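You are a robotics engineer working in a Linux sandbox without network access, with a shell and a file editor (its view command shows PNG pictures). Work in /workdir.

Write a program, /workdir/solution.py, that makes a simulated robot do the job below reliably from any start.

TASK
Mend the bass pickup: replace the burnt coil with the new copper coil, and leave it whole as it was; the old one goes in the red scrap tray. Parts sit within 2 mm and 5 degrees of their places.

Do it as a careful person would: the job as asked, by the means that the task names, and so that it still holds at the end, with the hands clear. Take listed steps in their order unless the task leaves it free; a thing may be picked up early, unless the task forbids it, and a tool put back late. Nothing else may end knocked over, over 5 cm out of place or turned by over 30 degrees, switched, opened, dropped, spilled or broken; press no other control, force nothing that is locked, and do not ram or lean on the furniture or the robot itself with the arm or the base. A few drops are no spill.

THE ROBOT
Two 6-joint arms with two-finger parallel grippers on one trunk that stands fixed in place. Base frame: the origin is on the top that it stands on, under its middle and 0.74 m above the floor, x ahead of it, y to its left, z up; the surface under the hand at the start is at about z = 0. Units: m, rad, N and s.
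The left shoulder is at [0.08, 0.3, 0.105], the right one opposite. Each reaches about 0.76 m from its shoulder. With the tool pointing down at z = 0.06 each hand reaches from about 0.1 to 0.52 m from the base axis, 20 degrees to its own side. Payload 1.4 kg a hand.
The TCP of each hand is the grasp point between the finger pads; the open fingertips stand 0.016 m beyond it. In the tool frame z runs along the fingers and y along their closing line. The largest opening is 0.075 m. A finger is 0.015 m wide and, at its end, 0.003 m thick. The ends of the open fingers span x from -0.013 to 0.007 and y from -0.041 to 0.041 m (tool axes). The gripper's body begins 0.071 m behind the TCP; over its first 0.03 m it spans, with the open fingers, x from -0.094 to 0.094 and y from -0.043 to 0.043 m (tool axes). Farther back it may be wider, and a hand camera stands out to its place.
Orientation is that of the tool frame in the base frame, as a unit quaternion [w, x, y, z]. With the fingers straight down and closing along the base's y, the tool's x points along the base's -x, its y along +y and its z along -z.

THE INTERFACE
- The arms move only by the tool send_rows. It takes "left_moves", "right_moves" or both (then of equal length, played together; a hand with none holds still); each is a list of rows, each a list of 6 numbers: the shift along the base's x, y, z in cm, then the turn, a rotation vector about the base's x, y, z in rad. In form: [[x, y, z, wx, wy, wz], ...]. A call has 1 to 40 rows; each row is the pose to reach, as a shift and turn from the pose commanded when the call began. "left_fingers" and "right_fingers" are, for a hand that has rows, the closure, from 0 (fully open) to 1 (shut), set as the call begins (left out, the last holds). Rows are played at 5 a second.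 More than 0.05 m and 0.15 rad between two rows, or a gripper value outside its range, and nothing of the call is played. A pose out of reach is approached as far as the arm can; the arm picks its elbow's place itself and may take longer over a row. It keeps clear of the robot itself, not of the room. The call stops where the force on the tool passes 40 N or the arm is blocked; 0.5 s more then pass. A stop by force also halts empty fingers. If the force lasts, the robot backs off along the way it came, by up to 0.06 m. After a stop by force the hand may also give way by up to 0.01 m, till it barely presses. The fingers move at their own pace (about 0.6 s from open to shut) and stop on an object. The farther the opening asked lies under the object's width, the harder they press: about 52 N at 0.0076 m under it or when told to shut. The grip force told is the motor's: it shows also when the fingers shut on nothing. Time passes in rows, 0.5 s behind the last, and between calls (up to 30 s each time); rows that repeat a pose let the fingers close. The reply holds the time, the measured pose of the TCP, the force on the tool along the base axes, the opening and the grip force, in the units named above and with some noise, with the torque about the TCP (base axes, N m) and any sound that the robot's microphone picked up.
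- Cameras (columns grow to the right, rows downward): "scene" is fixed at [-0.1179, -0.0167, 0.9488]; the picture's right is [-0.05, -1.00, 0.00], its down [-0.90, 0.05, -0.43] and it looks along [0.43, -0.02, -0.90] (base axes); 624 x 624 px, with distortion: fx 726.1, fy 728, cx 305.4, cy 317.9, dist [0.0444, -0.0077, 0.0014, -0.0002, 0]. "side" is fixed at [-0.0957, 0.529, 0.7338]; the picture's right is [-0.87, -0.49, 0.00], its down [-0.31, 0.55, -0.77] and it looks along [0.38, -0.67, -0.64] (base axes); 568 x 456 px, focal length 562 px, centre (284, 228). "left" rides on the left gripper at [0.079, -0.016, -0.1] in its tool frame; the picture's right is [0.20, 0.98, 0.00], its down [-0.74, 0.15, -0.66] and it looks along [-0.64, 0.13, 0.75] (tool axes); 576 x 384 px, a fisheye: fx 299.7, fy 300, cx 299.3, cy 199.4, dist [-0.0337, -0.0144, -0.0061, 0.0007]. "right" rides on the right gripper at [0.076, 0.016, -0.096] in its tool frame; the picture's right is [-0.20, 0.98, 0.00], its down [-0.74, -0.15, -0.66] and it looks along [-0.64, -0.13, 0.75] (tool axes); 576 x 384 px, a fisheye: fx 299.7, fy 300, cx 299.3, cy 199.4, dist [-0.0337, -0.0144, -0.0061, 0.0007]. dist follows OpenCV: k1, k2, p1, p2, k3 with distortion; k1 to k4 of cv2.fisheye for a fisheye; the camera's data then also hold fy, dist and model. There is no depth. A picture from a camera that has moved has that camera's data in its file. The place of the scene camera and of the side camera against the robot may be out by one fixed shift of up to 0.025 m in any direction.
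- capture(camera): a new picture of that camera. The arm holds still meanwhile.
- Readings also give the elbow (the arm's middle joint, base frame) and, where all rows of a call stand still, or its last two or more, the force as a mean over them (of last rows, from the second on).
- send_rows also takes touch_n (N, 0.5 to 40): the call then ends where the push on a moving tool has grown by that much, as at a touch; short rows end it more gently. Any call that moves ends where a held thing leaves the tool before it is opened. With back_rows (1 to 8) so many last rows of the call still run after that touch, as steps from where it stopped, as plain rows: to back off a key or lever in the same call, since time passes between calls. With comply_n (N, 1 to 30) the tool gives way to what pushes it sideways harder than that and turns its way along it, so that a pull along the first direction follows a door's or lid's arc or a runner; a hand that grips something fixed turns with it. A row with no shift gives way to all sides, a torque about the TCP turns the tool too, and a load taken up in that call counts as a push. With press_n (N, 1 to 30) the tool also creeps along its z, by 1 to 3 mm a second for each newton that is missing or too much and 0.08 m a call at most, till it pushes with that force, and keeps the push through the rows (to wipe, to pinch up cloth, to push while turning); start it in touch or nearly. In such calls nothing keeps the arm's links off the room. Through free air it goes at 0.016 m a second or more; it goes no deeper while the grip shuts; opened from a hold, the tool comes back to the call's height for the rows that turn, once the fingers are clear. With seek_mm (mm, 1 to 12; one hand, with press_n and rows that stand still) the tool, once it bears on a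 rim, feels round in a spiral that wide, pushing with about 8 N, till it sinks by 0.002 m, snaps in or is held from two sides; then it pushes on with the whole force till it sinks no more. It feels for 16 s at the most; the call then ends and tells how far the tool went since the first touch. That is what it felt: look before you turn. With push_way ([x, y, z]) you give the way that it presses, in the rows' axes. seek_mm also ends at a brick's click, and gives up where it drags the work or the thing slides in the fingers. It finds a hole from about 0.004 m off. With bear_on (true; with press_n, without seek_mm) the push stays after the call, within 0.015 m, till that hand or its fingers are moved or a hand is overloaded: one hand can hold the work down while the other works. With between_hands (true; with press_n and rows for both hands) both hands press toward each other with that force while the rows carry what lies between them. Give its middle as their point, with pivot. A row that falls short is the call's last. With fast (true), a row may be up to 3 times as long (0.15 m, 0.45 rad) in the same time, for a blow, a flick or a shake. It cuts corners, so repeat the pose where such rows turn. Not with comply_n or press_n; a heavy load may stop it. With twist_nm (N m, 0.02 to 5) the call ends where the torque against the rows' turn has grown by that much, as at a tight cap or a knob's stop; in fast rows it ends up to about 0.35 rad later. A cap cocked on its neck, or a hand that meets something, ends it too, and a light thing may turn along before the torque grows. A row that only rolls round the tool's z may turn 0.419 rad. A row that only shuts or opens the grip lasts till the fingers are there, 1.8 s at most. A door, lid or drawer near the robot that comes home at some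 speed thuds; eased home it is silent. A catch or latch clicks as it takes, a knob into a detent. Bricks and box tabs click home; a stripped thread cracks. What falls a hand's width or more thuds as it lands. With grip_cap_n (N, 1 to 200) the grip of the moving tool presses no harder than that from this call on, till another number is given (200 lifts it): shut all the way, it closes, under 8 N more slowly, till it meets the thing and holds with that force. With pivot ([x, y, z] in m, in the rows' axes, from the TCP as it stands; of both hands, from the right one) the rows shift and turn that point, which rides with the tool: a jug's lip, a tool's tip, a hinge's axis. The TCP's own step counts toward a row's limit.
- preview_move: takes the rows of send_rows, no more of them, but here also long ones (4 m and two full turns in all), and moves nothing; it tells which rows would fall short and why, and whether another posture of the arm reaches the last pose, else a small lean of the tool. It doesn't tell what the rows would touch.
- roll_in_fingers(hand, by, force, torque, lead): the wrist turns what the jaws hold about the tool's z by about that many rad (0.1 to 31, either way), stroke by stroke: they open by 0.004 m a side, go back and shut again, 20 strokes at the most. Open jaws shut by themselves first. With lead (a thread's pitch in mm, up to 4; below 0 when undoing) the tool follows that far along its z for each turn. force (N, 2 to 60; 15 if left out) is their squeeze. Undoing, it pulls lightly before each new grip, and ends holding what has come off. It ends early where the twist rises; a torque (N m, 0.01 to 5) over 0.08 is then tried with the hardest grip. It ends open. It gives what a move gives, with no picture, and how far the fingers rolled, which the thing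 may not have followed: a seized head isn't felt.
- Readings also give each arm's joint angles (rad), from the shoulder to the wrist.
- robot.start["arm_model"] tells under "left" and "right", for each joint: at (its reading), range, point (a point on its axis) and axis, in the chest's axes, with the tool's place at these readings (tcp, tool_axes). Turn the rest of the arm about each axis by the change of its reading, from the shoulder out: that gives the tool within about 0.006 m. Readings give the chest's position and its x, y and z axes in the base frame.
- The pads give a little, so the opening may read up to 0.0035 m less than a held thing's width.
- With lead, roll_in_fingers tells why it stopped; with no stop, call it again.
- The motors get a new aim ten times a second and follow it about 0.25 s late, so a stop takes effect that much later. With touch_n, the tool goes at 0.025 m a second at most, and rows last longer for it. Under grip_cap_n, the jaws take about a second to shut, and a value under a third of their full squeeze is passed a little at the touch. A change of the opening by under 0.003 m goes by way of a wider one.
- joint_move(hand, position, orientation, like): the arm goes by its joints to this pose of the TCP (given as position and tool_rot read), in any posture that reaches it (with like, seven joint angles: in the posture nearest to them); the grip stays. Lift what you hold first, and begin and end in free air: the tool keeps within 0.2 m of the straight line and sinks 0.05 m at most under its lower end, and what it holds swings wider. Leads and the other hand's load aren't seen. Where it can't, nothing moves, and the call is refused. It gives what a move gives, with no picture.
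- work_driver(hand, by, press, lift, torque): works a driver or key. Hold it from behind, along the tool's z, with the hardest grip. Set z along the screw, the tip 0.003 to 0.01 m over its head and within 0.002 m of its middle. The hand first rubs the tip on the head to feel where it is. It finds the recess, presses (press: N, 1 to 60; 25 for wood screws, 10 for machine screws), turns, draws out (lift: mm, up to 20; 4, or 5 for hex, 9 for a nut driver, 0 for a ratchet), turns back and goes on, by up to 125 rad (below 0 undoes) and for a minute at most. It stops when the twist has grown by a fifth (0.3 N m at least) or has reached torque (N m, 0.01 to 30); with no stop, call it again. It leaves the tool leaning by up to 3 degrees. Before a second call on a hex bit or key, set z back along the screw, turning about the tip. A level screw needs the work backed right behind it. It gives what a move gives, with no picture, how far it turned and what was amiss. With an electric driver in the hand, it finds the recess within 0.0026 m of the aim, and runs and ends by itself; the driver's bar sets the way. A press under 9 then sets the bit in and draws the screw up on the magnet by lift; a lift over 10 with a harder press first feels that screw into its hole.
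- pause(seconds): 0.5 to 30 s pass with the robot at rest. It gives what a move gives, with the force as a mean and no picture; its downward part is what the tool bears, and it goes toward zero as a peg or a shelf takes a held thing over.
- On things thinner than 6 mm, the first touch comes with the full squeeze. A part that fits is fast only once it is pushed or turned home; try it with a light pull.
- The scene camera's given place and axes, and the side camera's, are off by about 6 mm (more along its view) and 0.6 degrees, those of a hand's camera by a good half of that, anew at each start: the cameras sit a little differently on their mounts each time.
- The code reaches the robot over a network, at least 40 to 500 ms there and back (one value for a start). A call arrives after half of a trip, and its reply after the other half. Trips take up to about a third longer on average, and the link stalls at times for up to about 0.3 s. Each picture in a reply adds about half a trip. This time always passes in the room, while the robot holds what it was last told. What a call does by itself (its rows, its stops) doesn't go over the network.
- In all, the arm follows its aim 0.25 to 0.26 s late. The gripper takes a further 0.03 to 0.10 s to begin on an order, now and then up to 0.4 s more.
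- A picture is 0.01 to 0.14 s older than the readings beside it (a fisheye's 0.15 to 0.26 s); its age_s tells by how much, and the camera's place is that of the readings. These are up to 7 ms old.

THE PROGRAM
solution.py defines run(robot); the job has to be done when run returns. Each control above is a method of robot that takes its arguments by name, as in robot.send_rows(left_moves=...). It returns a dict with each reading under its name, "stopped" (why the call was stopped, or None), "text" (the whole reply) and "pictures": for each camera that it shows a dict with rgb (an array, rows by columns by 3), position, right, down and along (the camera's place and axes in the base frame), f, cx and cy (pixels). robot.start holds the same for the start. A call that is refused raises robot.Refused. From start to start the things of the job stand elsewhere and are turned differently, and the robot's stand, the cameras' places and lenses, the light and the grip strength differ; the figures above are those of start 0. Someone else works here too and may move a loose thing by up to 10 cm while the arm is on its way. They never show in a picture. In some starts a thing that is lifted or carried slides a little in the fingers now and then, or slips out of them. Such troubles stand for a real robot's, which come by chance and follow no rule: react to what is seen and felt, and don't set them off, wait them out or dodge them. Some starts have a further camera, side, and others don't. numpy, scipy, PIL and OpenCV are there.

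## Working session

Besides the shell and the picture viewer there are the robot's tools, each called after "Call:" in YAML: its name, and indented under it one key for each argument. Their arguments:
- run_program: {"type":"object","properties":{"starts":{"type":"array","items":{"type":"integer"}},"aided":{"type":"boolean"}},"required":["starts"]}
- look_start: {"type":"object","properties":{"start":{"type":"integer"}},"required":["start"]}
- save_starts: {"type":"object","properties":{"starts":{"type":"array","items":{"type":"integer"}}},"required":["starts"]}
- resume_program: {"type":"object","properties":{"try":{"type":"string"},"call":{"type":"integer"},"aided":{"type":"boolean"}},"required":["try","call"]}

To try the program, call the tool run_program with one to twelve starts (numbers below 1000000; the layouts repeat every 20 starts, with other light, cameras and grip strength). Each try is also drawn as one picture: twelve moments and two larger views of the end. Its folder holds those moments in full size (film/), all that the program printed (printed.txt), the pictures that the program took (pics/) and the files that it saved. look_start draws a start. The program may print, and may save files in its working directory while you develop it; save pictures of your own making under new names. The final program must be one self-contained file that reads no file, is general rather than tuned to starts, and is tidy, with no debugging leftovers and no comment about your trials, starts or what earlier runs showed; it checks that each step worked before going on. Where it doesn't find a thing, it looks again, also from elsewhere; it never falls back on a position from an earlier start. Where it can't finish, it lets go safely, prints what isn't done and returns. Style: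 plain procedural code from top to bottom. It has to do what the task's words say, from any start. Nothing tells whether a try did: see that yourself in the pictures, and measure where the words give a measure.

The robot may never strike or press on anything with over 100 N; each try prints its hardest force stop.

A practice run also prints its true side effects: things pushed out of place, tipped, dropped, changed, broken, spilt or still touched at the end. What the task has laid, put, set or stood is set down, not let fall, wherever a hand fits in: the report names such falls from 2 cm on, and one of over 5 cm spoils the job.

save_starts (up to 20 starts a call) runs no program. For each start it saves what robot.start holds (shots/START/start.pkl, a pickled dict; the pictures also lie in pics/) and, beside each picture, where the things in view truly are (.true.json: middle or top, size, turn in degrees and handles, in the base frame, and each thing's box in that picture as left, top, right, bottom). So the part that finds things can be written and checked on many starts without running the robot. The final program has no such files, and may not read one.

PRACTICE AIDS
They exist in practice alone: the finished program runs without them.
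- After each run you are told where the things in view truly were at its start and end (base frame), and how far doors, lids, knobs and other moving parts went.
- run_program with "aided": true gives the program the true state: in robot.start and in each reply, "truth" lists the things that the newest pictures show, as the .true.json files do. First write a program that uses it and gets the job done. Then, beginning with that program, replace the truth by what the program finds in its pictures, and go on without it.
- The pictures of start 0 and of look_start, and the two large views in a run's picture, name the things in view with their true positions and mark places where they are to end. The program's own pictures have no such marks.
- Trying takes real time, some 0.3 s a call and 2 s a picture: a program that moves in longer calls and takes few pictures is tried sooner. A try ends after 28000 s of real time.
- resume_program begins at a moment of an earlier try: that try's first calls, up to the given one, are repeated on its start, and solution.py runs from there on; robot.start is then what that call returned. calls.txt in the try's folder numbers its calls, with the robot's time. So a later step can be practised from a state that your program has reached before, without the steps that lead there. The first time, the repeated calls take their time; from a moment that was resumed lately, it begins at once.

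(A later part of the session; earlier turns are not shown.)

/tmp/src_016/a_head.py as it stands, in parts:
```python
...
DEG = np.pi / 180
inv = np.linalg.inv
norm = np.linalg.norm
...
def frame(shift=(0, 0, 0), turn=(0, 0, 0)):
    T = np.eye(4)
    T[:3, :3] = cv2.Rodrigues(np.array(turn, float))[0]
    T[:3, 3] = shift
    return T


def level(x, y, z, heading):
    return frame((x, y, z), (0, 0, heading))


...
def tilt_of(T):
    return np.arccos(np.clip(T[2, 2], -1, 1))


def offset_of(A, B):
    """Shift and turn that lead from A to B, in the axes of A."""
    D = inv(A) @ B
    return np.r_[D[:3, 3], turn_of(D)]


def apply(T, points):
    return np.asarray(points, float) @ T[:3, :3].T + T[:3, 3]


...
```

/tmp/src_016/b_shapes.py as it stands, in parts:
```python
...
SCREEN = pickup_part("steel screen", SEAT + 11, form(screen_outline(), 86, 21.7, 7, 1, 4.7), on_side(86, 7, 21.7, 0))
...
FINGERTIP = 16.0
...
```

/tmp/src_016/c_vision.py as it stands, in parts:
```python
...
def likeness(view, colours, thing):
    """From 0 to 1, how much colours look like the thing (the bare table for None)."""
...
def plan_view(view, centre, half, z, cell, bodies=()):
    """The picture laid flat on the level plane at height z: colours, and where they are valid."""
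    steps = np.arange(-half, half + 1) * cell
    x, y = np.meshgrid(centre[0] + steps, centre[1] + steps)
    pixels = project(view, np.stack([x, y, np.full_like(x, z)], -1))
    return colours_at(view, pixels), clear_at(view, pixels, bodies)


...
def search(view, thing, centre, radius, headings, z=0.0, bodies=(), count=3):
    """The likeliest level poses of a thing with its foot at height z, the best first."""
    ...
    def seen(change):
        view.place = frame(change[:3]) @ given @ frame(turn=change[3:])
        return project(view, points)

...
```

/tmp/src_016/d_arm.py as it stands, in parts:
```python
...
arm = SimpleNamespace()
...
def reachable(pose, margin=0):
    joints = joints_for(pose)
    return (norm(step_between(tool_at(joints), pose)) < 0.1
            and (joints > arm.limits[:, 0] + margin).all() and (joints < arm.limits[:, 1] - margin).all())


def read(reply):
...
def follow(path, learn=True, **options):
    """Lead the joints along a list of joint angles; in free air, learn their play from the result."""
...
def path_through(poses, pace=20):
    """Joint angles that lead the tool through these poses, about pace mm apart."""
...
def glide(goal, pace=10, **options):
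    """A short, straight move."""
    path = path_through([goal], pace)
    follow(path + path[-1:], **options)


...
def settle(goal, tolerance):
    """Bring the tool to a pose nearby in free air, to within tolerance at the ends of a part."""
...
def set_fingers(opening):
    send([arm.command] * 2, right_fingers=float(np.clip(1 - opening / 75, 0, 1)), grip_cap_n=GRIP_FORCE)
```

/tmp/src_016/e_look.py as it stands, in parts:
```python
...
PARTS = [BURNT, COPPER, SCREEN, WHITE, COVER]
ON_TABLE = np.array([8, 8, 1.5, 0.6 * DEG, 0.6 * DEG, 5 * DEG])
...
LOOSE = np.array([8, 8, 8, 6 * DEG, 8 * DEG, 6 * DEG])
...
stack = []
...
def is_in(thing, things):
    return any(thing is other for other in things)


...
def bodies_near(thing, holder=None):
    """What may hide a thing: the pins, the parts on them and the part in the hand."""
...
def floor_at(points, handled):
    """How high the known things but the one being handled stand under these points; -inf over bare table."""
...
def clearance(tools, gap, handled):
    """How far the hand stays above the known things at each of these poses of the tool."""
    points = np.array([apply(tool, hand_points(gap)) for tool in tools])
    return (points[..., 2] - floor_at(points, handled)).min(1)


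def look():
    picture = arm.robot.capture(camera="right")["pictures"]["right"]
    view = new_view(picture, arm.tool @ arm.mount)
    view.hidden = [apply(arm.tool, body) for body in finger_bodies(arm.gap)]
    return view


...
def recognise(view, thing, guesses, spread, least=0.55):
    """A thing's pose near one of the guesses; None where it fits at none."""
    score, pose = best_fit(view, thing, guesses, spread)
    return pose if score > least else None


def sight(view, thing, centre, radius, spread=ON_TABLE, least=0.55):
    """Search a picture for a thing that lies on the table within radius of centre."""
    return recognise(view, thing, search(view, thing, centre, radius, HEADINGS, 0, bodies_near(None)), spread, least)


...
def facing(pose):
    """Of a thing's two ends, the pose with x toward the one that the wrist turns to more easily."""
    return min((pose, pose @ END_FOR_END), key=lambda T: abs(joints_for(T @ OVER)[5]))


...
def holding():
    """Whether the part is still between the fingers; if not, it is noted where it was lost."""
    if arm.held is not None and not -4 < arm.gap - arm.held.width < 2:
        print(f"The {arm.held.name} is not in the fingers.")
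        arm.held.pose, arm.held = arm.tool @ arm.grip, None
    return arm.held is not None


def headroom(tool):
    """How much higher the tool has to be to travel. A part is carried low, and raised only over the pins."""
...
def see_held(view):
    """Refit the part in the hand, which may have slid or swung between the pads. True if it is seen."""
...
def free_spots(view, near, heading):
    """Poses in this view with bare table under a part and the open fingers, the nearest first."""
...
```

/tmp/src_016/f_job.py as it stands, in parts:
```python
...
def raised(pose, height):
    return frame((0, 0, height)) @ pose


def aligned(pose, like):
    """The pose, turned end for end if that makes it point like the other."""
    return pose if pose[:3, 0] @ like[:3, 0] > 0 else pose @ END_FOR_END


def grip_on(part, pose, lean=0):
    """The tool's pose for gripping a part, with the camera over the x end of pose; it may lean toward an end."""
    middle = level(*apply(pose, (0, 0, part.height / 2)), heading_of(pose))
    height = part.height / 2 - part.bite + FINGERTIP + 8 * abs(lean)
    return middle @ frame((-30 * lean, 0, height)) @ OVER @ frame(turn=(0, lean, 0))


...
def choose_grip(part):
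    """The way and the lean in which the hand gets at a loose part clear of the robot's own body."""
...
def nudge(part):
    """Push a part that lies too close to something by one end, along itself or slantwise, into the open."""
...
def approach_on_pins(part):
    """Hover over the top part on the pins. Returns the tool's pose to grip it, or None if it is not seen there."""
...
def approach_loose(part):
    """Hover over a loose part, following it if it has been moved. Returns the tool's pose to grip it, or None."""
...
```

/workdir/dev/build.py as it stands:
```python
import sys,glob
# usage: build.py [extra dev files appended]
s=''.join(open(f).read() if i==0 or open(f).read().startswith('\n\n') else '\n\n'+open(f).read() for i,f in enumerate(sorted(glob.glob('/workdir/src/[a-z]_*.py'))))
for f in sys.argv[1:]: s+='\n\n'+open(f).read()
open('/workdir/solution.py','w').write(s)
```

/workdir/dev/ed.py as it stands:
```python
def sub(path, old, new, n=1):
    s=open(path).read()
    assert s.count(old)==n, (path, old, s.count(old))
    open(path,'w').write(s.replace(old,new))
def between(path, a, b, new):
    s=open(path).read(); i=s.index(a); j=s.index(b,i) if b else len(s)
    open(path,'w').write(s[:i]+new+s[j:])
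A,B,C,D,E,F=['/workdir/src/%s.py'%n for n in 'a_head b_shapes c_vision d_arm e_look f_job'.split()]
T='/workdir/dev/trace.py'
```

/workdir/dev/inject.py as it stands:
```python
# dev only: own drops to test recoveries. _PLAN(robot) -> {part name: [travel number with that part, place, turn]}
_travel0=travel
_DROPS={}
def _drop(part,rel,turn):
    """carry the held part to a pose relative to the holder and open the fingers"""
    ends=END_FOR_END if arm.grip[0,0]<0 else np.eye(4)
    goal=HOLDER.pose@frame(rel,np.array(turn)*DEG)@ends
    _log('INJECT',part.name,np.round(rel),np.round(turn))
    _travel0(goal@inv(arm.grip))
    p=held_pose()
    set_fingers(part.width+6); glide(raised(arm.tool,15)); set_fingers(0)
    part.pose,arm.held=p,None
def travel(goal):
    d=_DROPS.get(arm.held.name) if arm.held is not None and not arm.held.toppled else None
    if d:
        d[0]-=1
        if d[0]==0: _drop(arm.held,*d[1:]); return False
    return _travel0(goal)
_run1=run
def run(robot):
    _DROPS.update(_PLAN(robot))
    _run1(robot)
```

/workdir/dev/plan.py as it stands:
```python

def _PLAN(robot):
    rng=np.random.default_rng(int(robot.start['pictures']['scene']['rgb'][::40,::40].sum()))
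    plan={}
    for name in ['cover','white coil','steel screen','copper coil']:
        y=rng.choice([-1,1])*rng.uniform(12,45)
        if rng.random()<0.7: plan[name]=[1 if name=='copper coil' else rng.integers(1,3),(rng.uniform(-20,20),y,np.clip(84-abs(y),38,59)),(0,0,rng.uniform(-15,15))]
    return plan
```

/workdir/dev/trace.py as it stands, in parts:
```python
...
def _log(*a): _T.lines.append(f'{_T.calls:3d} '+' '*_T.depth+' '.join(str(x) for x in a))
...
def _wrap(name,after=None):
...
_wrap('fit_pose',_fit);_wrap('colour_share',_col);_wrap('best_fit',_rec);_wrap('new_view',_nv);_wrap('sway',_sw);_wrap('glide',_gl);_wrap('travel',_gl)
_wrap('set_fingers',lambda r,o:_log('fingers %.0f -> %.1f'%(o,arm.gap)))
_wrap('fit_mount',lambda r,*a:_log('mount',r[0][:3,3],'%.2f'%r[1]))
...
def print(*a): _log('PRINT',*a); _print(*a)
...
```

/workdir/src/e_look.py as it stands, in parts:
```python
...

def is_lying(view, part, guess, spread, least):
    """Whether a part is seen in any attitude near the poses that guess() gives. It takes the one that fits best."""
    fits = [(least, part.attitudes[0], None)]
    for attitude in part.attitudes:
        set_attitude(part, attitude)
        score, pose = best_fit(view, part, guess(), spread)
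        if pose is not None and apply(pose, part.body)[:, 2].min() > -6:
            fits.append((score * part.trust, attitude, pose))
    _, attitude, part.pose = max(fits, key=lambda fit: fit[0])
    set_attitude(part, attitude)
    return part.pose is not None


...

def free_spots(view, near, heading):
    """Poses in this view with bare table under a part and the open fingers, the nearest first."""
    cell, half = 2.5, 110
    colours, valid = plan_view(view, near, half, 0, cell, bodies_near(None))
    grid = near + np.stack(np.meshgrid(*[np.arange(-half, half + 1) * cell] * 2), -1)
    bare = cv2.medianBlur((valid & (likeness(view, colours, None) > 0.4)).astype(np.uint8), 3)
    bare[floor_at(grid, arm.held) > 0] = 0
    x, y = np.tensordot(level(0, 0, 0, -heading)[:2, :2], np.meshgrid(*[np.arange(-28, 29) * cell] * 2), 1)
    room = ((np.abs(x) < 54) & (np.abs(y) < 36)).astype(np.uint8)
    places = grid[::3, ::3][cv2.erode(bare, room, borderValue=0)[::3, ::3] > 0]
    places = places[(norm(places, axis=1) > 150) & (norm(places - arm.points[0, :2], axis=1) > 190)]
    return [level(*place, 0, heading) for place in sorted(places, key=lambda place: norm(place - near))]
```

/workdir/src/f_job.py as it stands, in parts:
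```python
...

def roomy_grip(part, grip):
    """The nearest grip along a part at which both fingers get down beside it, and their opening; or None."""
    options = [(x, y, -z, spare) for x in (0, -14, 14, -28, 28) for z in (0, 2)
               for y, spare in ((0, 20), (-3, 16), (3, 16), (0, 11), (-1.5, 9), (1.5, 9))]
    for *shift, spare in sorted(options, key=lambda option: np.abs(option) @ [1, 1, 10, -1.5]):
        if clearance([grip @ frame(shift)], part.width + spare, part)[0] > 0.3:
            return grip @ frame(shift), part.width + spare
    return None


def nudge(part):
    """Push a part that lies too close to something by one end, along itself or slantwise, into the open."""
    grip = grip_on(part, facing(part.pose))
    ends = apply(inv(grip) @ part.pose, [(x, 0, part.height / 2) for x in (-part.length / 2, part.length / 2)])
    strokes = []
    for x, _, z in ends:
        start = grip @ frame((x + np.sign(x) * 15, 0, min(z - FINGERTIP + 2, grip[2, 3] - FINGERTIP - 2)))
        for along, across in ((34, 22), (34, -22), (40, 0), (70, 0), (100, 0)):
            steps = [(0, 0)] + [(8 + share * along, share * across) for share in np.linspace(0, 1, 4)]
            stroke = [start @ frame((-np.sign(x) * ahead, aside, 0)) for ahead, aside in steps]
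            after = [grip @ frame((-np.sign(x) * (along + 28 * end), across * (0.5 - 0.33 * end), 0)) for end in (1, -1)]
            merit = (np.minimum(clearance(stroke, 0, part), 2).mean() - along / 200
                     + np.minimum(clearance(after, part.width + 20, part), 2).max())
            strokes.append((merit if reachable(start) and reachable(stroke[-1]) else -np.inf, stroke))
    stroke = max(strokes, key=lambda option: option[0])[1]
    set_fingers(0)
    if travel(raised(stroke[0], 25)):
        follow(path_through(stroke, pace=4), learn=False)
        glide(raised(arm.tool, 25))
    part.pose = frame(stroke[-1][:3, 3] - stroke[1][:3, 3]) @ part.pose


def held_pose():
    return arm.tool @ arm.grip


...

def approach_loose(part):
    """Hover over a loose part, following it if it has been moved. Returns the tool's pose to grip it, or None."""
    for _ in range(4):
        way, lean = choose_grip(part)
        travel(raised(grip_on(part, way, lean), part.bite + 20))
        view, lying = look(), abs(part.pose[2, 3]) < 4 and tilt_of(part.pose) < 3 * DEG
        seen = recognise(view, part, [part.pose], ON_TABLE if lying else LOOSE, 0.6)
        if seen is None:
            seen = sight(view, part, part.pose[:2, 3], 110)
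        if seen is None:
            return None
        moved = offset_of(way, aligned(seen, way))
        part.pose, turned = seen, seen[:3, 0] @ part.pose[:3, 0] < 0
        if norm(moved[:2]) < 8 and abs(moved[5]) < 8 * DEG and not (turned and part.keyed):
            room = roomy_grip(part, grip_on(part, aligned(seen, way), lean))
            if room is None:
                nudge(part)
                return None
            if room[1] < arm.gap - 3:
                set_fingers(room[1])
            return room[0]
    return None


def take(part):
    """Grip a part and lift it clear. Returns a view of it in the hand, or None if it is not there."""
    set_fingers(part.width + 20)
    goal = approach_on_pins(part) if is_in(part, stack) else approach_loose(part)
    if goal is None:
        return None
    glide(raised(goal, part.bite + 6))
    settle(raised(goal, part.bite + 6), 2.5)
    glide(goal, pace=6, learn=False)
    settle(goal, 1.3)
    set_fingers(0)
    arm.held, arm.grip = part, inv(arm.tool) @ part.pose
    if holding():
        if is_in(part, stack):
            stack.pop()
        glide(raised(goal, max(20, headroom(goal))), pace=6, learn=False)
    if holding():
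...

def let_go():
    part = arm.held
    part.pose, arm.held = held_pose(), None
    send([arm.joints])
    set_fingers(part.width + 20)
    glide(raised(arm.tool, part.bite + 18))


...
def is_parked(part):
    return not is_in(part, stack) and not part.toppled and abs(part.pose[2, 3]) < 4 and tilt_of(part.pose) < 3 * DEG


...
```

View /tmp/a.png

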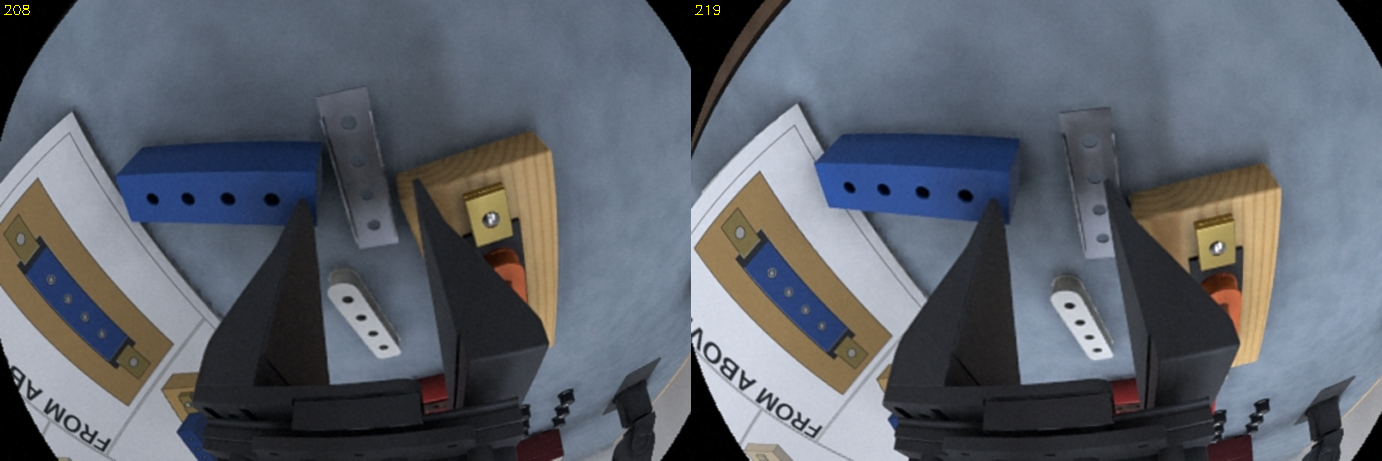

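```bash
cd /workdir && cat > /tmp/e.py <<'EOF'
exec(open('dev/ed.py').read())
between(F,'def nudge','def held_pose','''def nudge(part):
    """Push a part that lies too close to something into the open: by an end, or the screen from inside its channel."""
    grip = grip_on(part, facing(part.pose))
    ends = apply(inv(grip) @ part.pose, [(x, 0, part.height / 2) for x in (-part.length / 2, part.length / 2)])
    pushes = [((x + np.sign(x) * 13, 0, min(z + 2, grip[2, 3] - 2) - FINGERTIP), (-np.sign(x) * along, across, 0))
              for x, _, z in ends for along, across in ((42, 24), (42, -24), (48, 0), (78, 0), (108, 0))]
    if part is SCREEN and not part.toppled:
        pushes = [((0, 0, -1), (0, across, 0)) for across in (-35, 35)]
    options = []
    for start, shift in pushes:
        stroke = [grip @ frame(start + share * np.array(shift)) for share in np.linspace(0, 1, 5)]
        after = [grip @ frame(shift * np.array([0.9, 0.7, 0]) + [x, 0, 0]) for x in (-28, 28)]
        merit = (np.minimum(clearance(stroke, 0, part), 2).mean() - norm(shift) / 200
                 + np.minimum(clearance(after, part.width + 20, part), 2).max())
        options.append((merit if reachable(stroke[0]) and reachable(stroke[-1]) else -np.inf, stroke))
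    stroke = max(options, key=lambda option: option[0])[1]
    set_fingers(0)
    if travel(hovering(stroke[0], part)) and lower_to(stroke[0]):
        follow(path_through(stroke, pace=4), learn=False)
        part.pose = frame(stroke[-1][:3, 3] - stroke[0][:3, 3]) @ part.pose
    glide(hovering(arm.tool, part))


''')
sub(F,'def roomy_grip','''def hovering(grip, part):
    """The pose over a grip in which the fingers are clear of the part and of the things around it."""
    return raised(grip, max(part.bite + 20, 6 - clearance([grip], part.width + 45, part)[0]))


def lower_to(goal, pace=6, learn=False):
    """Move down to a pose. False if something is in the way."""
    glide(goal, pace, learn=learn)
    return not arm.stopped and arm.tool[2, 3] < goal[2, 3] + 7


def roomy_grip''')
between(F,'def approach_loose','def let_go','''def approach_loose(part):
    """Hover over a loose part, following it if it has been moved. Returns the tool's pose to grip it, or None."""
    for _ in range(4):
        way, lean = choose_grip(part)
        travel(hovering(grip_on(part, way, lean), part))
        view, last = look(), part.pose
        if not see_loose(view, part, 110):
            return None
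        moved = offset_of(way, aligned(part.pose, way))
        if norm(moved[:2]) < 8 and abs(moved[5]) < 8 * DEG and not (part.keyed and part.pose[:3, 0] @ last[:3, 0] < 0):
            break
    else:
        return None
    for other in PARTS:
        if other is not part and not is_in(other, stack) and norm(other.pose[:2, 3] - part.pose[:2, 3]) < 130:
            see_loose(view, other, 60)
    room = roomy_grip(part, grip_on(part, aligned(part.pose, way), lean))
    if room is None:
        nudge(part)
        return None
    grip, opening = room
    if opening < arm.gap - 3:
        set_fingers(opening)
    if norm(grip[:2, 3] - arm.tool[:2, 3]) > 12:
        glide(hovering(grip, part))
    return grip


def take(part):
    """Grip a part and lift it clear. Returns a view of it in the hand, or None if it is not there."""
    set_fingers(part.width + 20)
    goal = approach_on_pins(part) if is_in(part, stack) else approach_loose(part)
    if goal is None:
        return None
    for height, pace, tolerance in ((part.bite + 6, 10, 2.5), (0, 6, 1.3)):
        if not lower_to(raised(goal, height), pace, learn=height > 0):
            glide(hovering(arm.tool, part))
            return None
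        settle(raised(goal, height), tolerance)
    set_fingers(0)
    arm.held, arm.grip = part, inv(arm.tool) @ part.pose
    if holding():
        if is_in(part, stack):
            stack.pop()
        glide(raised(goal, max(20, headroom(goal))), pace=6, learn=False)
    if holding():
        view = look()
        if see_held(view):
            return view
    return None


''')
sub(E,'def is_lying','''def is_flat(part):
    return abs(part.pose[2, 3]) < 5 and tilt_of(part.pose) < 3 * DEG


def see_loose(view, part, radius):
    """Refit a part that is off the pins, or find it on the table within radius. True if it is seen."""
    pose = recognise(view, part, [part.pose], ON_TABLE if is_flat(part) else LOOSE, 0.6)
    if pose is None:
        pose = sight(view, part, part.pose[:2, 3], radius)
    if pose is not None:
        part.pose = pose
    return pose is not None


def is_lying''')
sub(F,'not part.toppled and abs(part.pose[2, 3]) < 4 and tilt_of(part.pose) < 3 * DEG','not part.toppled and is_flat(part)')
between(E,'def free_spots',None,'''def free_spots(view, near, heading):
    """Poses in this view with bare table under a part and the open fingers, the nearest and roomiest first."""
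    cell, half = 2.5, 110
    colours, valid = plan_view(view, near, half, 0, cell, bodies_near(None))
    grid = near + np.stack(np.meshgrid(*[np.arange(-half, half + 1) * cell] * 2), -1)
    bare = cv2.medianBlur((valid & (likeness(view, colours, None) > 0.4)).astype(np.uint8), 3)
    bare[floor_at(grid, arm.held) > 0] = 0
    x, y = np.tensordot(level(0, 0, 0, -heading)[:2, :2], np.meshgrid(*[np.arange(-32, 33) * cell] * 2), 1)
    free, roomy = [cv2.erode(bare, ((np.abs(x) < 54) & (np.abs(y) < width)).astype(np.uint8), borderValue=0)[::3, ::3] > 0
                   for width in (36, 58)]
    grid = grid[::3, ::3]
    free &= (norm(grid, axis=2) > 150) & (norm(grid - arm.points[0, :2], axis=2) > 190)
    cost = norm(grid - near, axis=2) - 70 * roomy
    return [level(*place, 0, heading) for place in grid[free][cost[free].argsort()]]
''')
EOF
python3 /tmp/e.py; cat > /tmp/t.py <<'EOF'
import re,glob,numpy as np
z=[]
for run in glob.glob('/workdir/runs/015_start*')+glob.glob('/workdir/runs/013_start*'):
    ctx=[]
    for l in open(run+'/trace.txt'):
        m=re.match(r' *(\d+) ( *)(.*)',l)
        if not m: continue
        d=len(m[2]);t=m[3]
        if t.startswith('> '): ctx=ctx[:d]+[t.split()[1]]
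        if t.startswith('move') and d and ctx[d-1]=='take':
            o=re.search(r'\[(.*?)\|',t)[1].split(); z.append(list(map(float,o)))
z=np.array(z);print(len(z),np.percentile(z,[0,1,10,50,90,99,100],axis=0).round(1).T)
EOF
python3 /tmp/t.py
```

```text
449 [[-2.2 -1.9 -0.9  0.1  1.5  2.8  5.9]
 [-4.2 -2.  -1.  -0.   1.1  1.8  2.3]
 [-7.  -5.2 -1.8  0.2  1.7  3.1  4.3]]
```

```bash
cd /workdir && cat > /tmp/e.py <<'EOF'
exec(open('dev/ed.py').read())
sub(F,'''    return raised(grip, max(part.bite + 20, 6 - clearance([grip], part.width + 45, part)[0]))
''','''    around = [grip @ frame((0, y, 0)) for y in (-12, 0, 12)]
    return raised(grip, max(part.bite + 20, 6 - clearance(around, part.width + 20, part).min()))
''')
sub(T,"_wrap('set_fingers'","_wrap('lower_to',lambda r,*a,**k: r or _log('BLOCKED'))\n_wrap('set_fingers'")
EOF
python3 /tmp/e.py; python3 dev/build.py dev/trace.py dev/inject.py dev/plan.py && python3 -c "import solution"
cat > dev/sum.sh <<'EOF'
#!/bin/bash
# sum.sh run... : one-paragraph summary of events per run
for r in "$@"; do echo "== $r"; grep -E "INJECT|STOPPED|BLOCKED|PRINT|Traceback|> stand_up|> nudge|< roll_upright True|> find (cover|white|steel|burnt)|> bring|< slide_down False" /workdir/runs/$r/trace.txt | sed -E 's/ +/ /g; s/^ //; s/stopped in row [0-9]+ \(right hand\): //; s/> bring //; s/ is_[a-z]*//; s/ (coil|steel)//g; s/\] \[.*/]/' | awk '{k=$2 $3 $4 $5; if (k==p) {n++; next}; if(n) printf "(x%d) ", n+1; n=0; p=k; printf "%s | ", substr($0,1,40)}'; echo; done
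EOF
chmod +x dev/sum.sh
```

```text
(no output)
```

Call:
run_program:
  starts: [21,43,25,28,24,31]
  aided: true

```text
start 21: the program ran to its end; ended at 771 s after 451 calls; force stops 0; side effects: none; picture: runs/017_start21/film.png
truly, at the start (base frame, m): copper coil middle [0.157, -0.118, 0.006], turned 14.0 degrees; white taped coil middle [0.269, -0.115, 0.044], turned -90.0 degrees; blue pickup cover middle [0.269, -0.115, 0.039], turned -90.0 degrees; scrap top [0.339, 0.042, 0.004], turned -1.0 degrees; valve shield middle [0.379, 0.275, 0.03], turned -90.0 degrees; valve shield middle [0.439, 0.275, 0.03], turned -90.0 degrees; valve shield middle [0.379, 0.219, 0.03], turned -90.0 degrees; green pilot jewel middle [0.319, 0.275, 0.009], turned -90.0 degrees; valve shield middle [0.379, 0.163, 0.03], turned -90.0 degrees; pointer knob middle [0.259, 0.275, 0.008], turned -100.0 degrees; red fuse cap middle [0.319, 0.163, 0.01], turned -90.0 degrees; pointer knob middle [0.259, 0.219, 0.008], turned -145.0 degrees; red patch plug middle [0.31, -0.422, 0.007], turned -90.0 degrees; pointer knob middle [0.259, 0.163, 0.008], turned -60.0 degrees; pointer knob middle [0.199, 0.275, 0.008], turned -70.0 degrees; red patch plug middle [0.31, -0.464, 0.007], turned -90.0 degrees
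truly, at the end (base frame, m): copper coil middle [0.269, -0.115, 0.03], turned -90.0 degrees; blue pickup cover middle [0.269, -0.115, 0.039], turned -90.0 degrees; burnt coil middle [0.336, 0.043, 0.01], turned 179.0 degrees; scrap top [0.339, 0.042, 0.004], turned -1.0 degrees; valve shield middle [0.379, 0.275, 0.03], turned -90.0 degrees; valve shield middle [0.439, 0.275, 0.03], turned -90.0 degrees; valve shield middle [0.379, 0.219, 0.03], turned -90.0 degrees; green pilot jewel middle [0.319, 0.275, 0.009], turned -90.0 degrees; valve shield middle [0.379, 0.163, 0.03], turned -90.0 degrees; pointer knob middle [0.259, 0.275, 0.008], turned -100.0 degrees; red fuse cap middle [0.319, 0.163, 0.01], turned -90.0 degrees; pointer knob middle [0.259, 0.219, 0.008], turned -145.0 degrees; pointer knob middle [0.259, 0.163, 0.008], turned -60.0 degrees; red patch plug middle [0.31, -0.422, 0.007], turned -90.0 degrees; pointer knob middle [0.199, 0.275, 0.008], turned -70.0 degrees; pickup leaflet middle [0.553, -0.114, 0.133], turned -96.0 degrees
The cover is not in the fingers.
The cover is not in the fingers.
The pickup is mended and the burnt coil is in the scrap tray.

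start 43: the program ran to its end; ended at 607 s after 291 calls; force stops 0; side effects: none; picture: runs/017_start43/film.png
truly, at the start (base frame, m): copper coil middle [0.129, -0.169, 0.006], turned 133.0 degrees; white taped coil middle [0.319, -0.165, 0.044], turned -90.0 degrees; blue pickup cover middle [0.319, -0.165, 0.039], turned -90.0 degrees; scrap top [0.334, -0.325, 0.004], turned 0.0 degrees; valve shield middle [0.429, 0.225, 0.03], turned -90.0 degrees; valve shield middle [0.429, 0.169, 0.03], turned -90.0 degrees; green pilot jewel middle [0.369, 0.225, 0.009], turned -90.0 degrees; red scrap tray middle [0.334, -0.325, 0.013], turned 0.0 degrees; valve shield middle [0.489, 0.225, 0.03], turned -90.0 degrees; pointer knob middle [0.309, 0.225, 0.008], turned -100.0 degrees; valve shield middle [0.429, 0.113, 0.03], turned -90.0 degrees; pointer knob middle [0.309, 0.169, 0.008], turned -145.0 degrees; red fuse cap middle [0.369, 0.113, 0.01], turned -90.0 degrees; pointer knob middle [0.309, 0.113, 0.008], turned -60.0 degrees; pointer knob middle [0.249, 0.225, 0.008], turned -70.0 degrees; pointer knob middle [0.249, 0.169, 0.008], turned -125.0 degrees
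truly, at the end (base frame, m): copper coil middle [0.319, -0.165, 0.031], turned -90.0 degrees; white taped coil middle [0.319, -0.165, 0.044], turned -90.0 degrees; blue pickup cover middle [0.319, -0.165, 0.04], turned -90.0 degrees; burnt coil middle [0.332, -0.327, 0.01], turned 179.0 degrees; scrap top [0.334, -0.325, 0.004], turned 0.0 degrees; valve shield middle [0.429, 0.225, 0.03], turned -90.0 degrees; valve shield middle [0.429, 0.169, 0.03], turned -90.0 degrees; green pilot jewel middle [0.369, 0.225, 0.009], turned -90.0 degrees; valve shield middle [0.489, 0.225, 0.03], turned -90.0 degrees; pointer knob middle [0.309, 0.225, 0.008], turned -100.0 degrees; valve shield middle [0.429, 0.113, 0.03], turned -90.0 degrees; pointer knob middle [0.309, 0.169, 0.008], turned -145.0 degrees; red scrap tray middle [0.334, -0.325, 0.013], turned 0.0 degrees; red fuse cap middle [0.369, 0.113, 0.01], turned -90.0 degrees; pointer knob middle [0.309, 0.113, 0.008], turned -60.0 degrees; pointer knob middle [0.249, 0.225, 0.008], turned -70.0 degrees
The pickup is mended and the burnt coil is in the scrap tray.

start 25: the program ran to its end; ended at 686 s after 335 calls; force stops 0; side effects: none; picture: runs/017_start25/film.png
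truly, at the start (base frame, m): copper coil middle [0.152, 0.0, 0.006], turned 39.0 degrees; white taped coil middle [0.269, -0.115, 0.044], turned -90.0 degrees; blue pickup cover middle [0.269, -0.115, 0.039], turned -90.0 degrees; scrap top [0.284, -0.275, 0.004], turned 0.0 degrees; valve shield middle [0.379, 0.275, 0.03], turned -90.0 degrees; valve shield middle [0.439, 0.275, 0.03], turned -90.0 degrees; valve shield middle [0.379, 0.219, 0.03], turned -90.0 degrees; green pilot jewel middle [0.319, 0.275, 0.009], turned -90.0 degrees; valve shield middle [0.379, 0.163, 0.03], turned -90.0 degrees; red scrap tray middle [0.284, -0.275, 0.013], turned 0.0 degrees; pointer knob middle [0.259, 0.275, 0.008], turned -100.0 degrees; red fuse cap middle [0.319, 0.163, 0.01], turned -90.0 degrees; pointer knob middle [0.259, 0.219, 0.008], turned -145.0 degrees; red patch plug middle [0.31, -0.422, 0.007], turned -90.0 degrees; pointer knob middle [0.259, 0.163, 0.008], turned -60.0 degrees; pointer knob middle [0.199, 0.275, 0.008], turned -70.0 degrees
truly, at the end (base frame, m): copper coil middle [0.152, -0.002, 0.006], turned 37.0 degrees; steel screen middle [0.314, -0.131, 0.011], turned -90.0 degrees; white taped coil middle [0.369, -0.112, 0.007], turned -90.0 degrees; blue pickup cover middle [0.172, -0.115, 0.014], turned 130.0 degrees; burnt coil middle [0.269, -0.115, 0.031], turned -90.0 degrees; scrap top [0.284, -0.275, 0.004], turned 0.0 degrees; valve shield middle [0.379, 0.275, 0.03], turned -90.0 degrees; valve shield middle [0.439, 0.275, 0.03], turned -90.0 degrees; valve shield middle [0.379, 0.219, 0.03], turned -90.0 degrees; green pilot jewel middle [0.319, 0.275, 0.009], turned -90.0 degrees; valve shield middle [0.379, 0.163, 0.03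], turned -90.0 degrees; pointer knob middle [0.259, 0.275, 0.008], turned -100.0 degrees; red scrap tray middle [0.284, -0.275, 0.013], turned 0.0 degrees; red fuse cap middle [0.319, 0.163, 0.01], turned -90.0 degrees; pointer knob middle [0.259, 0.219, 0.008], turned -145.0 degrees; red patch plug middle [0.31, -0.422, 0.007], turned -90.0 degrees
The steel screen is not in the fingers.
The steel screen is not in the fingers.
The steel screen is not in the fingers.
The steel screen is not in the fingers.
Stopped: the steel screen could not be brought to its place. Not done: lift off the steel screen, lay the burnt coil in the scrap tray, fit the copper coil, fit the steel screen, fit the white coil, fit the cover.

start 28: the program ran to its end; ended at 1147 s after 493 calls; force stops 0; side effects: none; picture: runs/017_start28/film.png
truly, at the start (base frame, m): copper coil middle [0.411, -0.236, 0.006], turned 97.0 degrees; white taped coil middle [0.319, -0.215, 0.044], turned -90.0 degrees; blue pickup cover middle [0.319, -0.215, 0.039], turned -90.0 degrees; scrap top [0.334, -0.375, 0.004], turned 0.0 degrees; amplifier chassis middle [0.334, 0.4, 0.063], turned -90.0 degrees; red scrap tray middle [0.334, -0.375, 0.013], turned 0.0 degrees; valve shield middle [0.429, 0.175, 0.03], turned -90.0 degrees; green pilot jewel middle [0.369, 0.175, 0.009], turned -90.0 degrees; valve shield middle [0.489, 0.175, 0.03], turned -90.0 degrees; pointer knob middle [0.309, 0.175, 0.008], turned -100.0 degrees; valve shield middle [0.429, 0.119, 0.03], turned -90.0 degrees; pickup leaflet middle [0.597, -0.178, 0.133], turned -96.0 degrees; pointer knob middle [0.249, 0.175, 0.008], turned -70.0 degrees; pointer knob middle [0.309, 0.119, 0.008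], turned -145.0 degrees; amplifier leaflet middle [0.633, 0.4, 0.133], turned -90.0 degrees; valve shield middle [0.429, 0.063, 0.03], turned -90.0 degrees
truly, at the end (base frame, m): 
The steel screen is not in the fingers.
The steel screen is not in the fingers.
The steel screen is not in the fingers.
The steel screen is not in the fingers.
The steel screen is not in the fingers.
The steel screen is not in the fingers.
The steel screen is not in the fingers.
The steel screen is not in the fingers.
Stopped: the steel screen could not be brought to its place. Not done: fit the steel screen, fit the white coil, fit the cover.

start 24: the program ran to its end; ended at 693 s after 329 calls; force stops 0; side effects: none; picture: runs/017_start24/film.png
truly, at the start (base frame, m): copper coil middle [0.066, -0.143, 0.006], turned -72.0 degrees; blue pickup cover middle [0.269, -0.115, 0.039], turned -90.0 degrees; scrap top [0.284, -0.275, 0.004], turned 0.0 degrees; valve shield middle [0.379, 0.275, 0.03], turned -90.0 degrees; valve shield middle [0.439, 0.275, 0.03], turned -90.0 degrees; valve shield middle [0.379, 0.219, 0.03], turned -90.0 degrees; green pilot jewel middle [0.319, 0.275, 0.009], turned -90.0 degrees; valve shield middle [0.379, 0.163, 0.03], turned -90.0 degrees; red scrap tray middle [0.284, -0.275, 0.013], turned 0.0 degrees; pointer knob middle [0.259, 0.275, 0.008], turned -100.0 degrees; red fuse cap middle [0.319, 0.163, 0.01], turned -90.0 degrees; pointer knob middle [0.259, 0.219, 0.008], turned -145.0 degrees; red patch plug middle [0.31, -0.422, 0.007], turned -90.0 degrees; pointer knob middle [0.259, 0.163, 0.008], turned -60.0 degrees; red patch plug middle [0.31, -0.464, 0.007], turned -90.0 degrees; pointer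 knob middle [0.199, 0.275, 0.008], turned -70.0 degrees
truly, at the end (base frame, m): copper coil middle [0.269, -0.115, 0.03], turned -90.0 degrees; blue pickup cover middle [0.269, -0.115, 0.039], turned -90.0 degrees; burnt coil middle [0.281, -0.275, 0.01], turned 179.0 degrees; scrap top [0.284, -0.275, 0.004], turned 0.0 degrees; valve shield middle [0.379, 0.275, 0.03], turned -90.0 degrees; valve shield middle [0.439, 0.275, 0.03], turned -90.0 degrees; valve shield middle [0.379, 0.219, 0.03], turned -90.0 degrees; green pilot jewel middle [0.319, 0.275, 0.009], turned -90.0 degrees; valve shield middle [0.379, 0.163, 0.03], turned -90.0 degrees; red scrap tray middle [0.284, -0.275, 0.013], turned 0.0 degrees; pointer knob middle [0.259, 0.275, 0.008], turned -100.0 degrees; red fuse cap middle [0.319, 0.163, 0.01], turned -90.0 degrees; pointer knob middle [0.259, 0.219, 0.008], turned -145.0 degrees; red patch plug middle [0.31, -0.422, 0.007], turned -90.0 degrees; pointer knob middle [0.259, 0.163, 0.008], turned -60.0 degrees; pointer knob middle [0.199, 0.275, 0.008], turned -70.0 degrees
The pickup is mended and the burnt coil is in the scrap tray.

start 31: the program ran to its end; ended at 633 s after 274 calls; force stops 0; side effects: none; picture: runs/017_start31/film.png
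truly, at the start (base frame, m): copper coil middle [0.372, -0.041, 0.006], turned 55.0 degrees; white taped coil middle [0.269, -0.115, 0.044], turned -90.0 degrees; blue pickup cover middle [0.269, -0.115, 0.039], turned -90.0 degrees; scrap top [0.177, -0.107, 0.004], turned 92.0 degrees; valve shield middle [0.379, 0.275, 0.03], turned -90.0 degrees; valve shield middle [0.439, 0.275, 0.03], turned -90.0 degrees; valve shield middle [0.379, 0.219, 0.03], turned -90.0 degrees; green pilot jewel middle [0.319, 0.275, 0.009], turned -90.0 degrees; valve shield middle [0.379, 0.163, 0.03], turned -90.0 degrees; pointer knob middle [0.259, 0.275, 0.008], turned -100.0 degrees; red fuse cap middle [0.319, 0.163, 0.01], turned -90.0 degrees; pointer knob middle [0.259, 0.219, 0.008], turned -145.0 degrees; red patch plug middle [0.31, -0.422, 0.007], turned -90.0 degrees; pointer knob middle [0.259, 0.163, 0.008], turned -60.0 degrees; pointer knob middle [0.199, 0.275, 0.008], turned -70.0 degrees; red patch plug middle [0.31, -0.464, 0.007], turned -90.0 degrees
truly, at the end (base frame, m): copper coil middle [0.269, -0.115, 0.031], turned -90.0 degrees; steel screen middle [0.333, -0.142, 0.004], turned -116.0 degrees; white taped coil middle [0.144, 0.042, 0.007], turned -90.0 degrees; blue pickup cover middle [0.378, -0.139, 0.014], turned -90.0 degrees; burnt coil middle [0.175, -0.11, 0.01], turned -90.0 degrees; scrap top [0.174, -0.107, 0.004], turned 91.0 degrees; valve shield middle [0.379, 0.275, 0.03], turned -90.0 degrees; valve shield middle [0.439, 0.275, 0.03], turned -90.0 degrees; valve shield middle [0.379, 0.219, 0.03], turned -90.0 degrees; green pilot jewel middle [0.319, 0.275, 0.009], turned -90.0 degrees; valve shield middle [0.379, 0.163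, 0.03], turned -90.0 degrees; pointer knob middle [0.259, 0.275, 0.008], turned -100.0 degrees; red fuse cap middle [0.319, 0.163, 0.01], turned -90.0 degrees; pointer knob middle [0.259, 0.219, 0.008], turned -145.0 degrees; pointer knob middle [0.259, 0.163, 0.008], turned -60.0 degrees; red patch plug middle [0.31, -0.422, 0.007], turned -90.0 degrees
Stopped: the steel screen could not be brought to its place. Not done: fit the steel screen, fit the white coil, fit the cover.
```

```bash
cd /workdir; dev/sum.sh 017_start{25,28,31,21,24,43}; for s in 25 28 31; do echo "== $s"; grep "see steel" runs/017_start$s/trace.txt | grep -o -E "^ *[0-9]+|true.*" | paste - - | awk '{k=$3 $4 $5 $7; if(k!=p) printf "%s: %s %s %s y%s t%s | ",$1,$3,$4,$5,$6,$7; p=k}' | cut -c1-900; echo; done
```

```text
== 017_start25
23 cover park | 32 INJECT cover [ -4. -44. 40.] | 40 > stand_up cover | 62 < roll_upright True | 64 > stand_up cover | 84 < roll_upright True | 86 > stand_up cover | 117 < roll_upright True | 119 > stand_up cover | 139 < roll_upright True | 143 > stand_up cover | 165 < roll_upright True | 169 white park | 184 screen park | 194 INJECT screen [16. 17. 59.] | 202 > stand_up screen | (x2) 220 PRINT The screen is not in the finge | 224 > stand_up screen | (x2) 245 PRINT The screen is not in the finge | 256 > stand_up screen | (x2) 271 > nudge screen | 274 BLOCKED | 279 > stand_up screen | 285 > nudge screen | 288 BLOCKED | 297 > nudge screen | 316 PRINT The screen is not in the finge | 320 > stand_up screen | 329 PRINT The screen is not in the finge | 333 PRINT Stopped: the screen could not  | 
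== 017_start28
23 cover park | 31 INJECT cover [-11. 15. 59.] | 39 > stand_up cover | 57 < roll_upright True | 59 > stand_up cover | 77 < roll_upright True | 79 white park | 94 screen park | 109 burnt scrap | 127 copper fit | 136 INJECT copper [ 13. -29. 55.] | 172 screen fit | 182 INJECT screen [ 8. 43. 41.] | 197 PRINT The screen is not in the finge | (x4) 249 < slide_down False | (x4) 306 PRINT The screen is not in the finge | (x2) 337 < slide_down False | (x4) 387 PRINT The screen is not in the finge | (x2) 426 < slide_down False | (x4) 491 PRINT Stopped: the screen could not  | 
== 017_start31
21 cover park | 37 white park | 52 screen park | 60 INJECT screen [18. 22. 59.] | 68 > stand_up screen | 79 burnt scrap | 97 copper fit | 108 INJECT copper [ -4. -20. 59.] | 120 > nudge copper | 188 screen fit | 272 PRINT Stopped: the screen could not  | 
== 017_start21
21 cover park | 29 INJECT cover [ 3. -37. 47.] | 39 > stand_up cover | (x2) 57 PRINT The cover is not in the fingers | 59 > stand_up cover | 69 PRINT The cover is not in the fingers | 73 > stand_up cover | 79 > nudge cover | 88 > stand_up cover | 153 < roll_upright True | 155 > stand_up cover | 225 < roll_upright True | 227 white park | 242 screen park | 250 INJECT screen [ 9. 24. 59.] | 258 burnt scrap | 275 copper fit | 323 screen fit | 327 > nudge screen | (x3) 391 white fit | 414 cover fit | 449 PRINT The pickup is mended and the b | 
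== 017_start24
23 cover park | 39 white park | 54 screen park | 69 burnt scrap | 86 copper fit | 108 INJECT copper [-14. 33. 51.] | 168 screen fit | 194 white fit | 203 INJECT white [ -6. -26. 58.] | 235 cover fit | 245 INJECT cover [ 7. -30. 54.] | 253 > stand_up cover | 293 < roll_upright True | 312 < slide_down False | 327 PRINT The pickup is mended and the b | 
== 017_start43
23 cover park | 39 white park | 48 INJECT white [-11. -15. 59.] | 56 screen park | 71 burnt scrap | 88 copper fit | 93 BLOCKED | (x9) 180 screen fit | 198 INJECT screen [-11. 31. 53.] | 230 white fit | 253 cover fit | 289 PRINT The pickup is mended and the b | 
== 25
187: [269, -115, 39] y-90.0 t0 | 192: [269, -114, 63] y-90.0 t0 | 200: [296, -127, 33] y-86.0 t90 | 291: [292, -133, 27] y-91.0 t9 | 304: [303, -133, 26] y-91.0 t0 | 318: [314, -131, 11] y-90.0 t90 | 

== 28
97: [319, -215, 39] y-90.0 t0 | 102: [319, -214, 62] y-90.0 t0 | 104: [142, -122, 14] y-90.0 t1 | 109: [144, -122, 4] y-90.0 t0 | 182: [143, -122, 43] y-90.0 t1 | 188: [393, -230, 4] y-62.0 t180 | 237: [392, -230, 33] y-62.0 t179 | 239: [319, -217, 55] y90.0 t179 | 242: [318, -215, 52] y90.0 t179 | 246: [318, -215, 54] y90.0 t180 | 252: [319, -214, 55] y90.0 t180 | 254: [319, -217, 53] y90.0 t180 | 256: [319, -215, 53] y90.0 t180 | 262: [318, -215, 55] y90.0 t179 | 265: [319, -217, 53] y90.0 t180 | 269: [318, -216, 53] y90.0 t180 | 275: [319, -213, 55] y90.0 t180 | 279: [320, -215, 54] y90.0 t180 | 283: [319, -216, 55] y90.0 t180 | 287: [318, -215, 53] y90.0 t180 | 294: [426, -210, 10] y90.0 t180 | 299: [426, -212, 4] y90.0 t180 | 317: [412, -212, 4] y90.0 t180 | 328: [412, -210, 38] y90.0 t180 | 330: [319, -215, 57] y90.0 t179 | 334: [319, -216, 53] y90.0 t180 | 340: [320, -214, 56] y90

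== 31
55: [269, -115, 39] y-90.0 t0 | 60: [270, -114, 64] y-90.0 t1 | 66: [333, -142, 4] y-116.0 t0 | 
```

```bash
cd /workdir && awk '$1>=88 && $1<=103' runs/017_start43/trace.txt | grep -v -E "choose|fingers" | cut -c1-190 | head -30; echo ...;  awk '$1>=143 && $1<=158' runs/017_start43/trace.txt | grep -v -E "choose|fingers|see [^c]" | cut -c1-190 | head -20; echo; awk '$1>=87 && $1<=99' runs/016_start43/trace.txt | grep -v -E "choose|fingers" | cut -c1-190 | head -20
```

```text
 88   see burnt coil pic 88 (334.2 -326.7 3.2 h179.3 t0.3) 73/62/97  true [332, -327, 10] 179.0 0
 88   see burnt coil* pic 88 (332.7 -329.8 2.8 h179.1 t0.2) 49/91  true [332, -327, 10] 179.0 0
 88 > bring copper coil fit is_fitted
 88  > take copper coil
 91   move (133.5 -165.5 47.4 h133.2 t0.0) [3.40 0.51 0.63 | 1.2 -0.9 0.3] gap 41.0 t 188
 92   see copper coil pic 92 (132.0 -164.4 0.9 h132.9 t0.1) 83/70/100  true [129, -169, 6] 133.0 0
 92   see white coil pic 92 (223.4 -141.7 0.7 h-120.1 t0.2) 91/73/100  true [221, -146, 7] -120.0 180
 92   see cover pic 92 None 10/0  true [141, -126, 14] -64.0 0
 92   see cover pic 92 None 42/68 31/75 14/66  true [141, -126, 14] -64.0 0
 93   move (132.0 -164.4 33.9 h132.9 t0.0) [1.59 -0.22 10.13 | -0.7 -0.5 0.4] gap 40.7 t 191
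 93   BLOCKED
 94   move (131.0 -163.1 71.7 h133.3 t0.9) [0.09 -1.92 2.27 | -0.1 -0.2 0.3] gap 41.0 t 192
 94  > locate copper coil
 95   see copper coil pic 95 (132.6 -164.5 0.5 h132.8 t0.2) 89/74/100  true [129, -169, 6] 133.0 0
 95   see copper coil* pic 95 (130.7 -167.6 0.7 h133.0 t0.2) 59/89  true [129, -169, 6] 133.0 0
 95  > take copper coil
 98   move (132.6 -164.5 47.5 h132.8 t0.0) [-0.66 1.55 -1.37 | 0.8 0.3 -0.3] gap 41.0 t 197
 99   see copper coil pic 99 (132.6 -165.1 0.4 h132.7 t0.3) 84/71/100  true [129, -169, 6] 133.0 0
 99   see white coil pic 99 (225.0 -142.5 0.0 h-120.7 t0.2) 88/76/100  true [221, -146, 7] -120.0 180
 99   see cover pic 99 None 15/0  true [141, -126, 14] -64.0 0
 99   see cover pic 99 (161.4 -156.7 0.6 h115.1 t0.2) 45/66 32/76 15/71  true [141, -126, 14] -64.0 0
100   move (132.6 -165.1 33.4 h132.7 t0.0) [0.59 0.63 9.73 | 0.7 0.0 0.1] gap 40.7 t 200
100   BLOCKED
101   move (131.8 -165.1 70.8 h132.7 t0.7) [0.25 -0.27 2.15 | -0.3 0.1 0.2] gap 41.0 t 202
101  > locate copper coil
102   see copper coil pic 102 (132.5 -164.2 0.4 h132.9 t0.3) 84/71/100  true [129, -169, 6] 133.0 0
102   see copper coil* pic 102 (130.6 -167.4 0.3 h132.9 t0.3) 54/89  true [129, -169, 6] 133.0 0
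102  > take copper coil
...
143   move (129.3 -168.7 68.4 h133.2 t1.2) [-0.73 -0.38 -1.15 | -0.4 -0.1 -0.2] gap 41.0 t 257
143  > locate copper coil
144   see copper coil pic 144 (133.1 -165.6 -1.7 h133.1 t1.6) 87/77/100  true [129, -169, 6] 133.0 0
144   see copper coil* pic 144 (130.7 -168.4 -1.8 h133.1 t1.5) 61/92  true [129, -169, 6] 133.0 0
144  > take copper coil
147   move (133.0 -165.5 45.3 h133.1 t0.0) [-0.03 0.25 -12.69 | 0.2 0.5 -0.1] gap 41.0 t 262
148   see copper coil pic 148 (132.5 -166.0 -1.6 h133.3 t1.4) 84/76/100  true [129, -169, 6] 133.0 0
148   see cover pic 148 None 10/0  true [147, -118, 14] -58.0 0
148   see cover pic 148 (159.3 -129.8 1.2 h122.1 t0.4) 69/94 34/94 9/73  true [147, -118, 14] -58.0 0
150   TEXT ["right hand out of reach, approached as far as the arm can: row 1 (row 1: the arm would meet the robot's body; short by 0.008 m and 0.017 rad)"]
150   move (130.2 -167.9 31.4 h133.3 t0.0) [0.02 3.13 -4.37 | 1.2 0.4 -0.5] gap 37.1 t 265
150   BLOCKED
151   move (127.9 -170.1 54.8 h132.9 t1.2) [-0.84 5.13 1.28 | 0.7 -0.0 0.1] gap 37.1 t 267
151  > locate copper coil
152   see copper coil pic 152 (131.0 -166.6 -1.0 h133.2 t1.5) 85/78/100  true [128, -171, 6] 133.0 0
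152   see copper coil* pic 152 (135.6 -164.0 -1.3 h132.9 t1.4) 45/92  true [128, -171, 6] 133.0 0
152  > take copper coil
155   move (130.9 -166.5 51.0 h133.2 t0.0) [0.09 0.33 -9.52 | 0.4 -0.0 0.9] gap 41.0 t 272
156   see copper coil pic 156 (131.0 -167.3 -1.3 h132.9 t1.3) 83/77/100  true [128, -171, 6] 133.0 0
156   see cover pic 156 (159.8 -129.8 1.4 h121.8 t0.5) 69/92  true [147, -118, 14] -58.0 0

 87   see burnt coil pic 87 (334.4 -325.4 3.3 h179.1 t0.1) 73/62/97  true [333, -326, 10] 179.0 0
 87   see burnt coil* pic 87 (333.1 -328.6 2.9 h179.0 t0.3) 50/91  true [333, -326, 10] 179.0 0
 87 > bring copper coil fit is_fitted
 87  > take copper coil
 90   move (132.9 -165.1 45.9 h132.9 t0.0) [3.15 0.62 0.54 | 0.9 -1.0 -0.1] gap 41.0 t 190
 91   see copper coil pic 91 (132.6 -163.7 0.5 h133.2 t0.5) 84/73/100  true [129, -169, 6] 133.0 0
 92   move (132.6 -163.7 33.5 h133.2 t0.0) [0.48 0.48 -1.56 | 1.3 0.3 0.3] gap 41.0 t 192
 93   move (132.6 -163.7 19.8 h133.2 t0.0) [0.21 -0.78 1.91 | 0.1 0.1 0.2] gap 41.0 t 194
 94   sway [-0.06 -0.78 0.77 | 0.4 0.2 0.3] F [-1.4, -1.1, -0.2]
 96   move (132.6 -163.7 58.1 h133.2 t0.0) [-0.63 0.50 1.48 | -0.3 0.1 -0.6] gap 20.2 t 203
 97   see copper coil pic 97 (132.7 -164.3 39.6 h132.6 t0.4)   grip[0.13 -0.03 -19.96 | -0.1 -0.2 0.0] true [129, -169, 44] 133.0 1
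 97  > fit view
 98   move (323.3 -164.6 77.2 h-90.7 t0.3) [0.77 -1.80 -2.67 | -0.4 -0.0 -0.2] gap 20.2 t 211
 98   > line_up 55.0
 99    see holder pic 99 (323.3 -163.9 0.2 h-90.8 t0.2) 94/100  
 99    see copper coil pic 99 (321.6 -164.8 53.8 h-90.8 t0.4)  rel[0.74 -1.55 53.56 | -0.5 0.0 0.1] grip[-0.52 0.16 -20.72 | -0.1 0.0 0.1] true [317, -167, 61] -90.0 1
```

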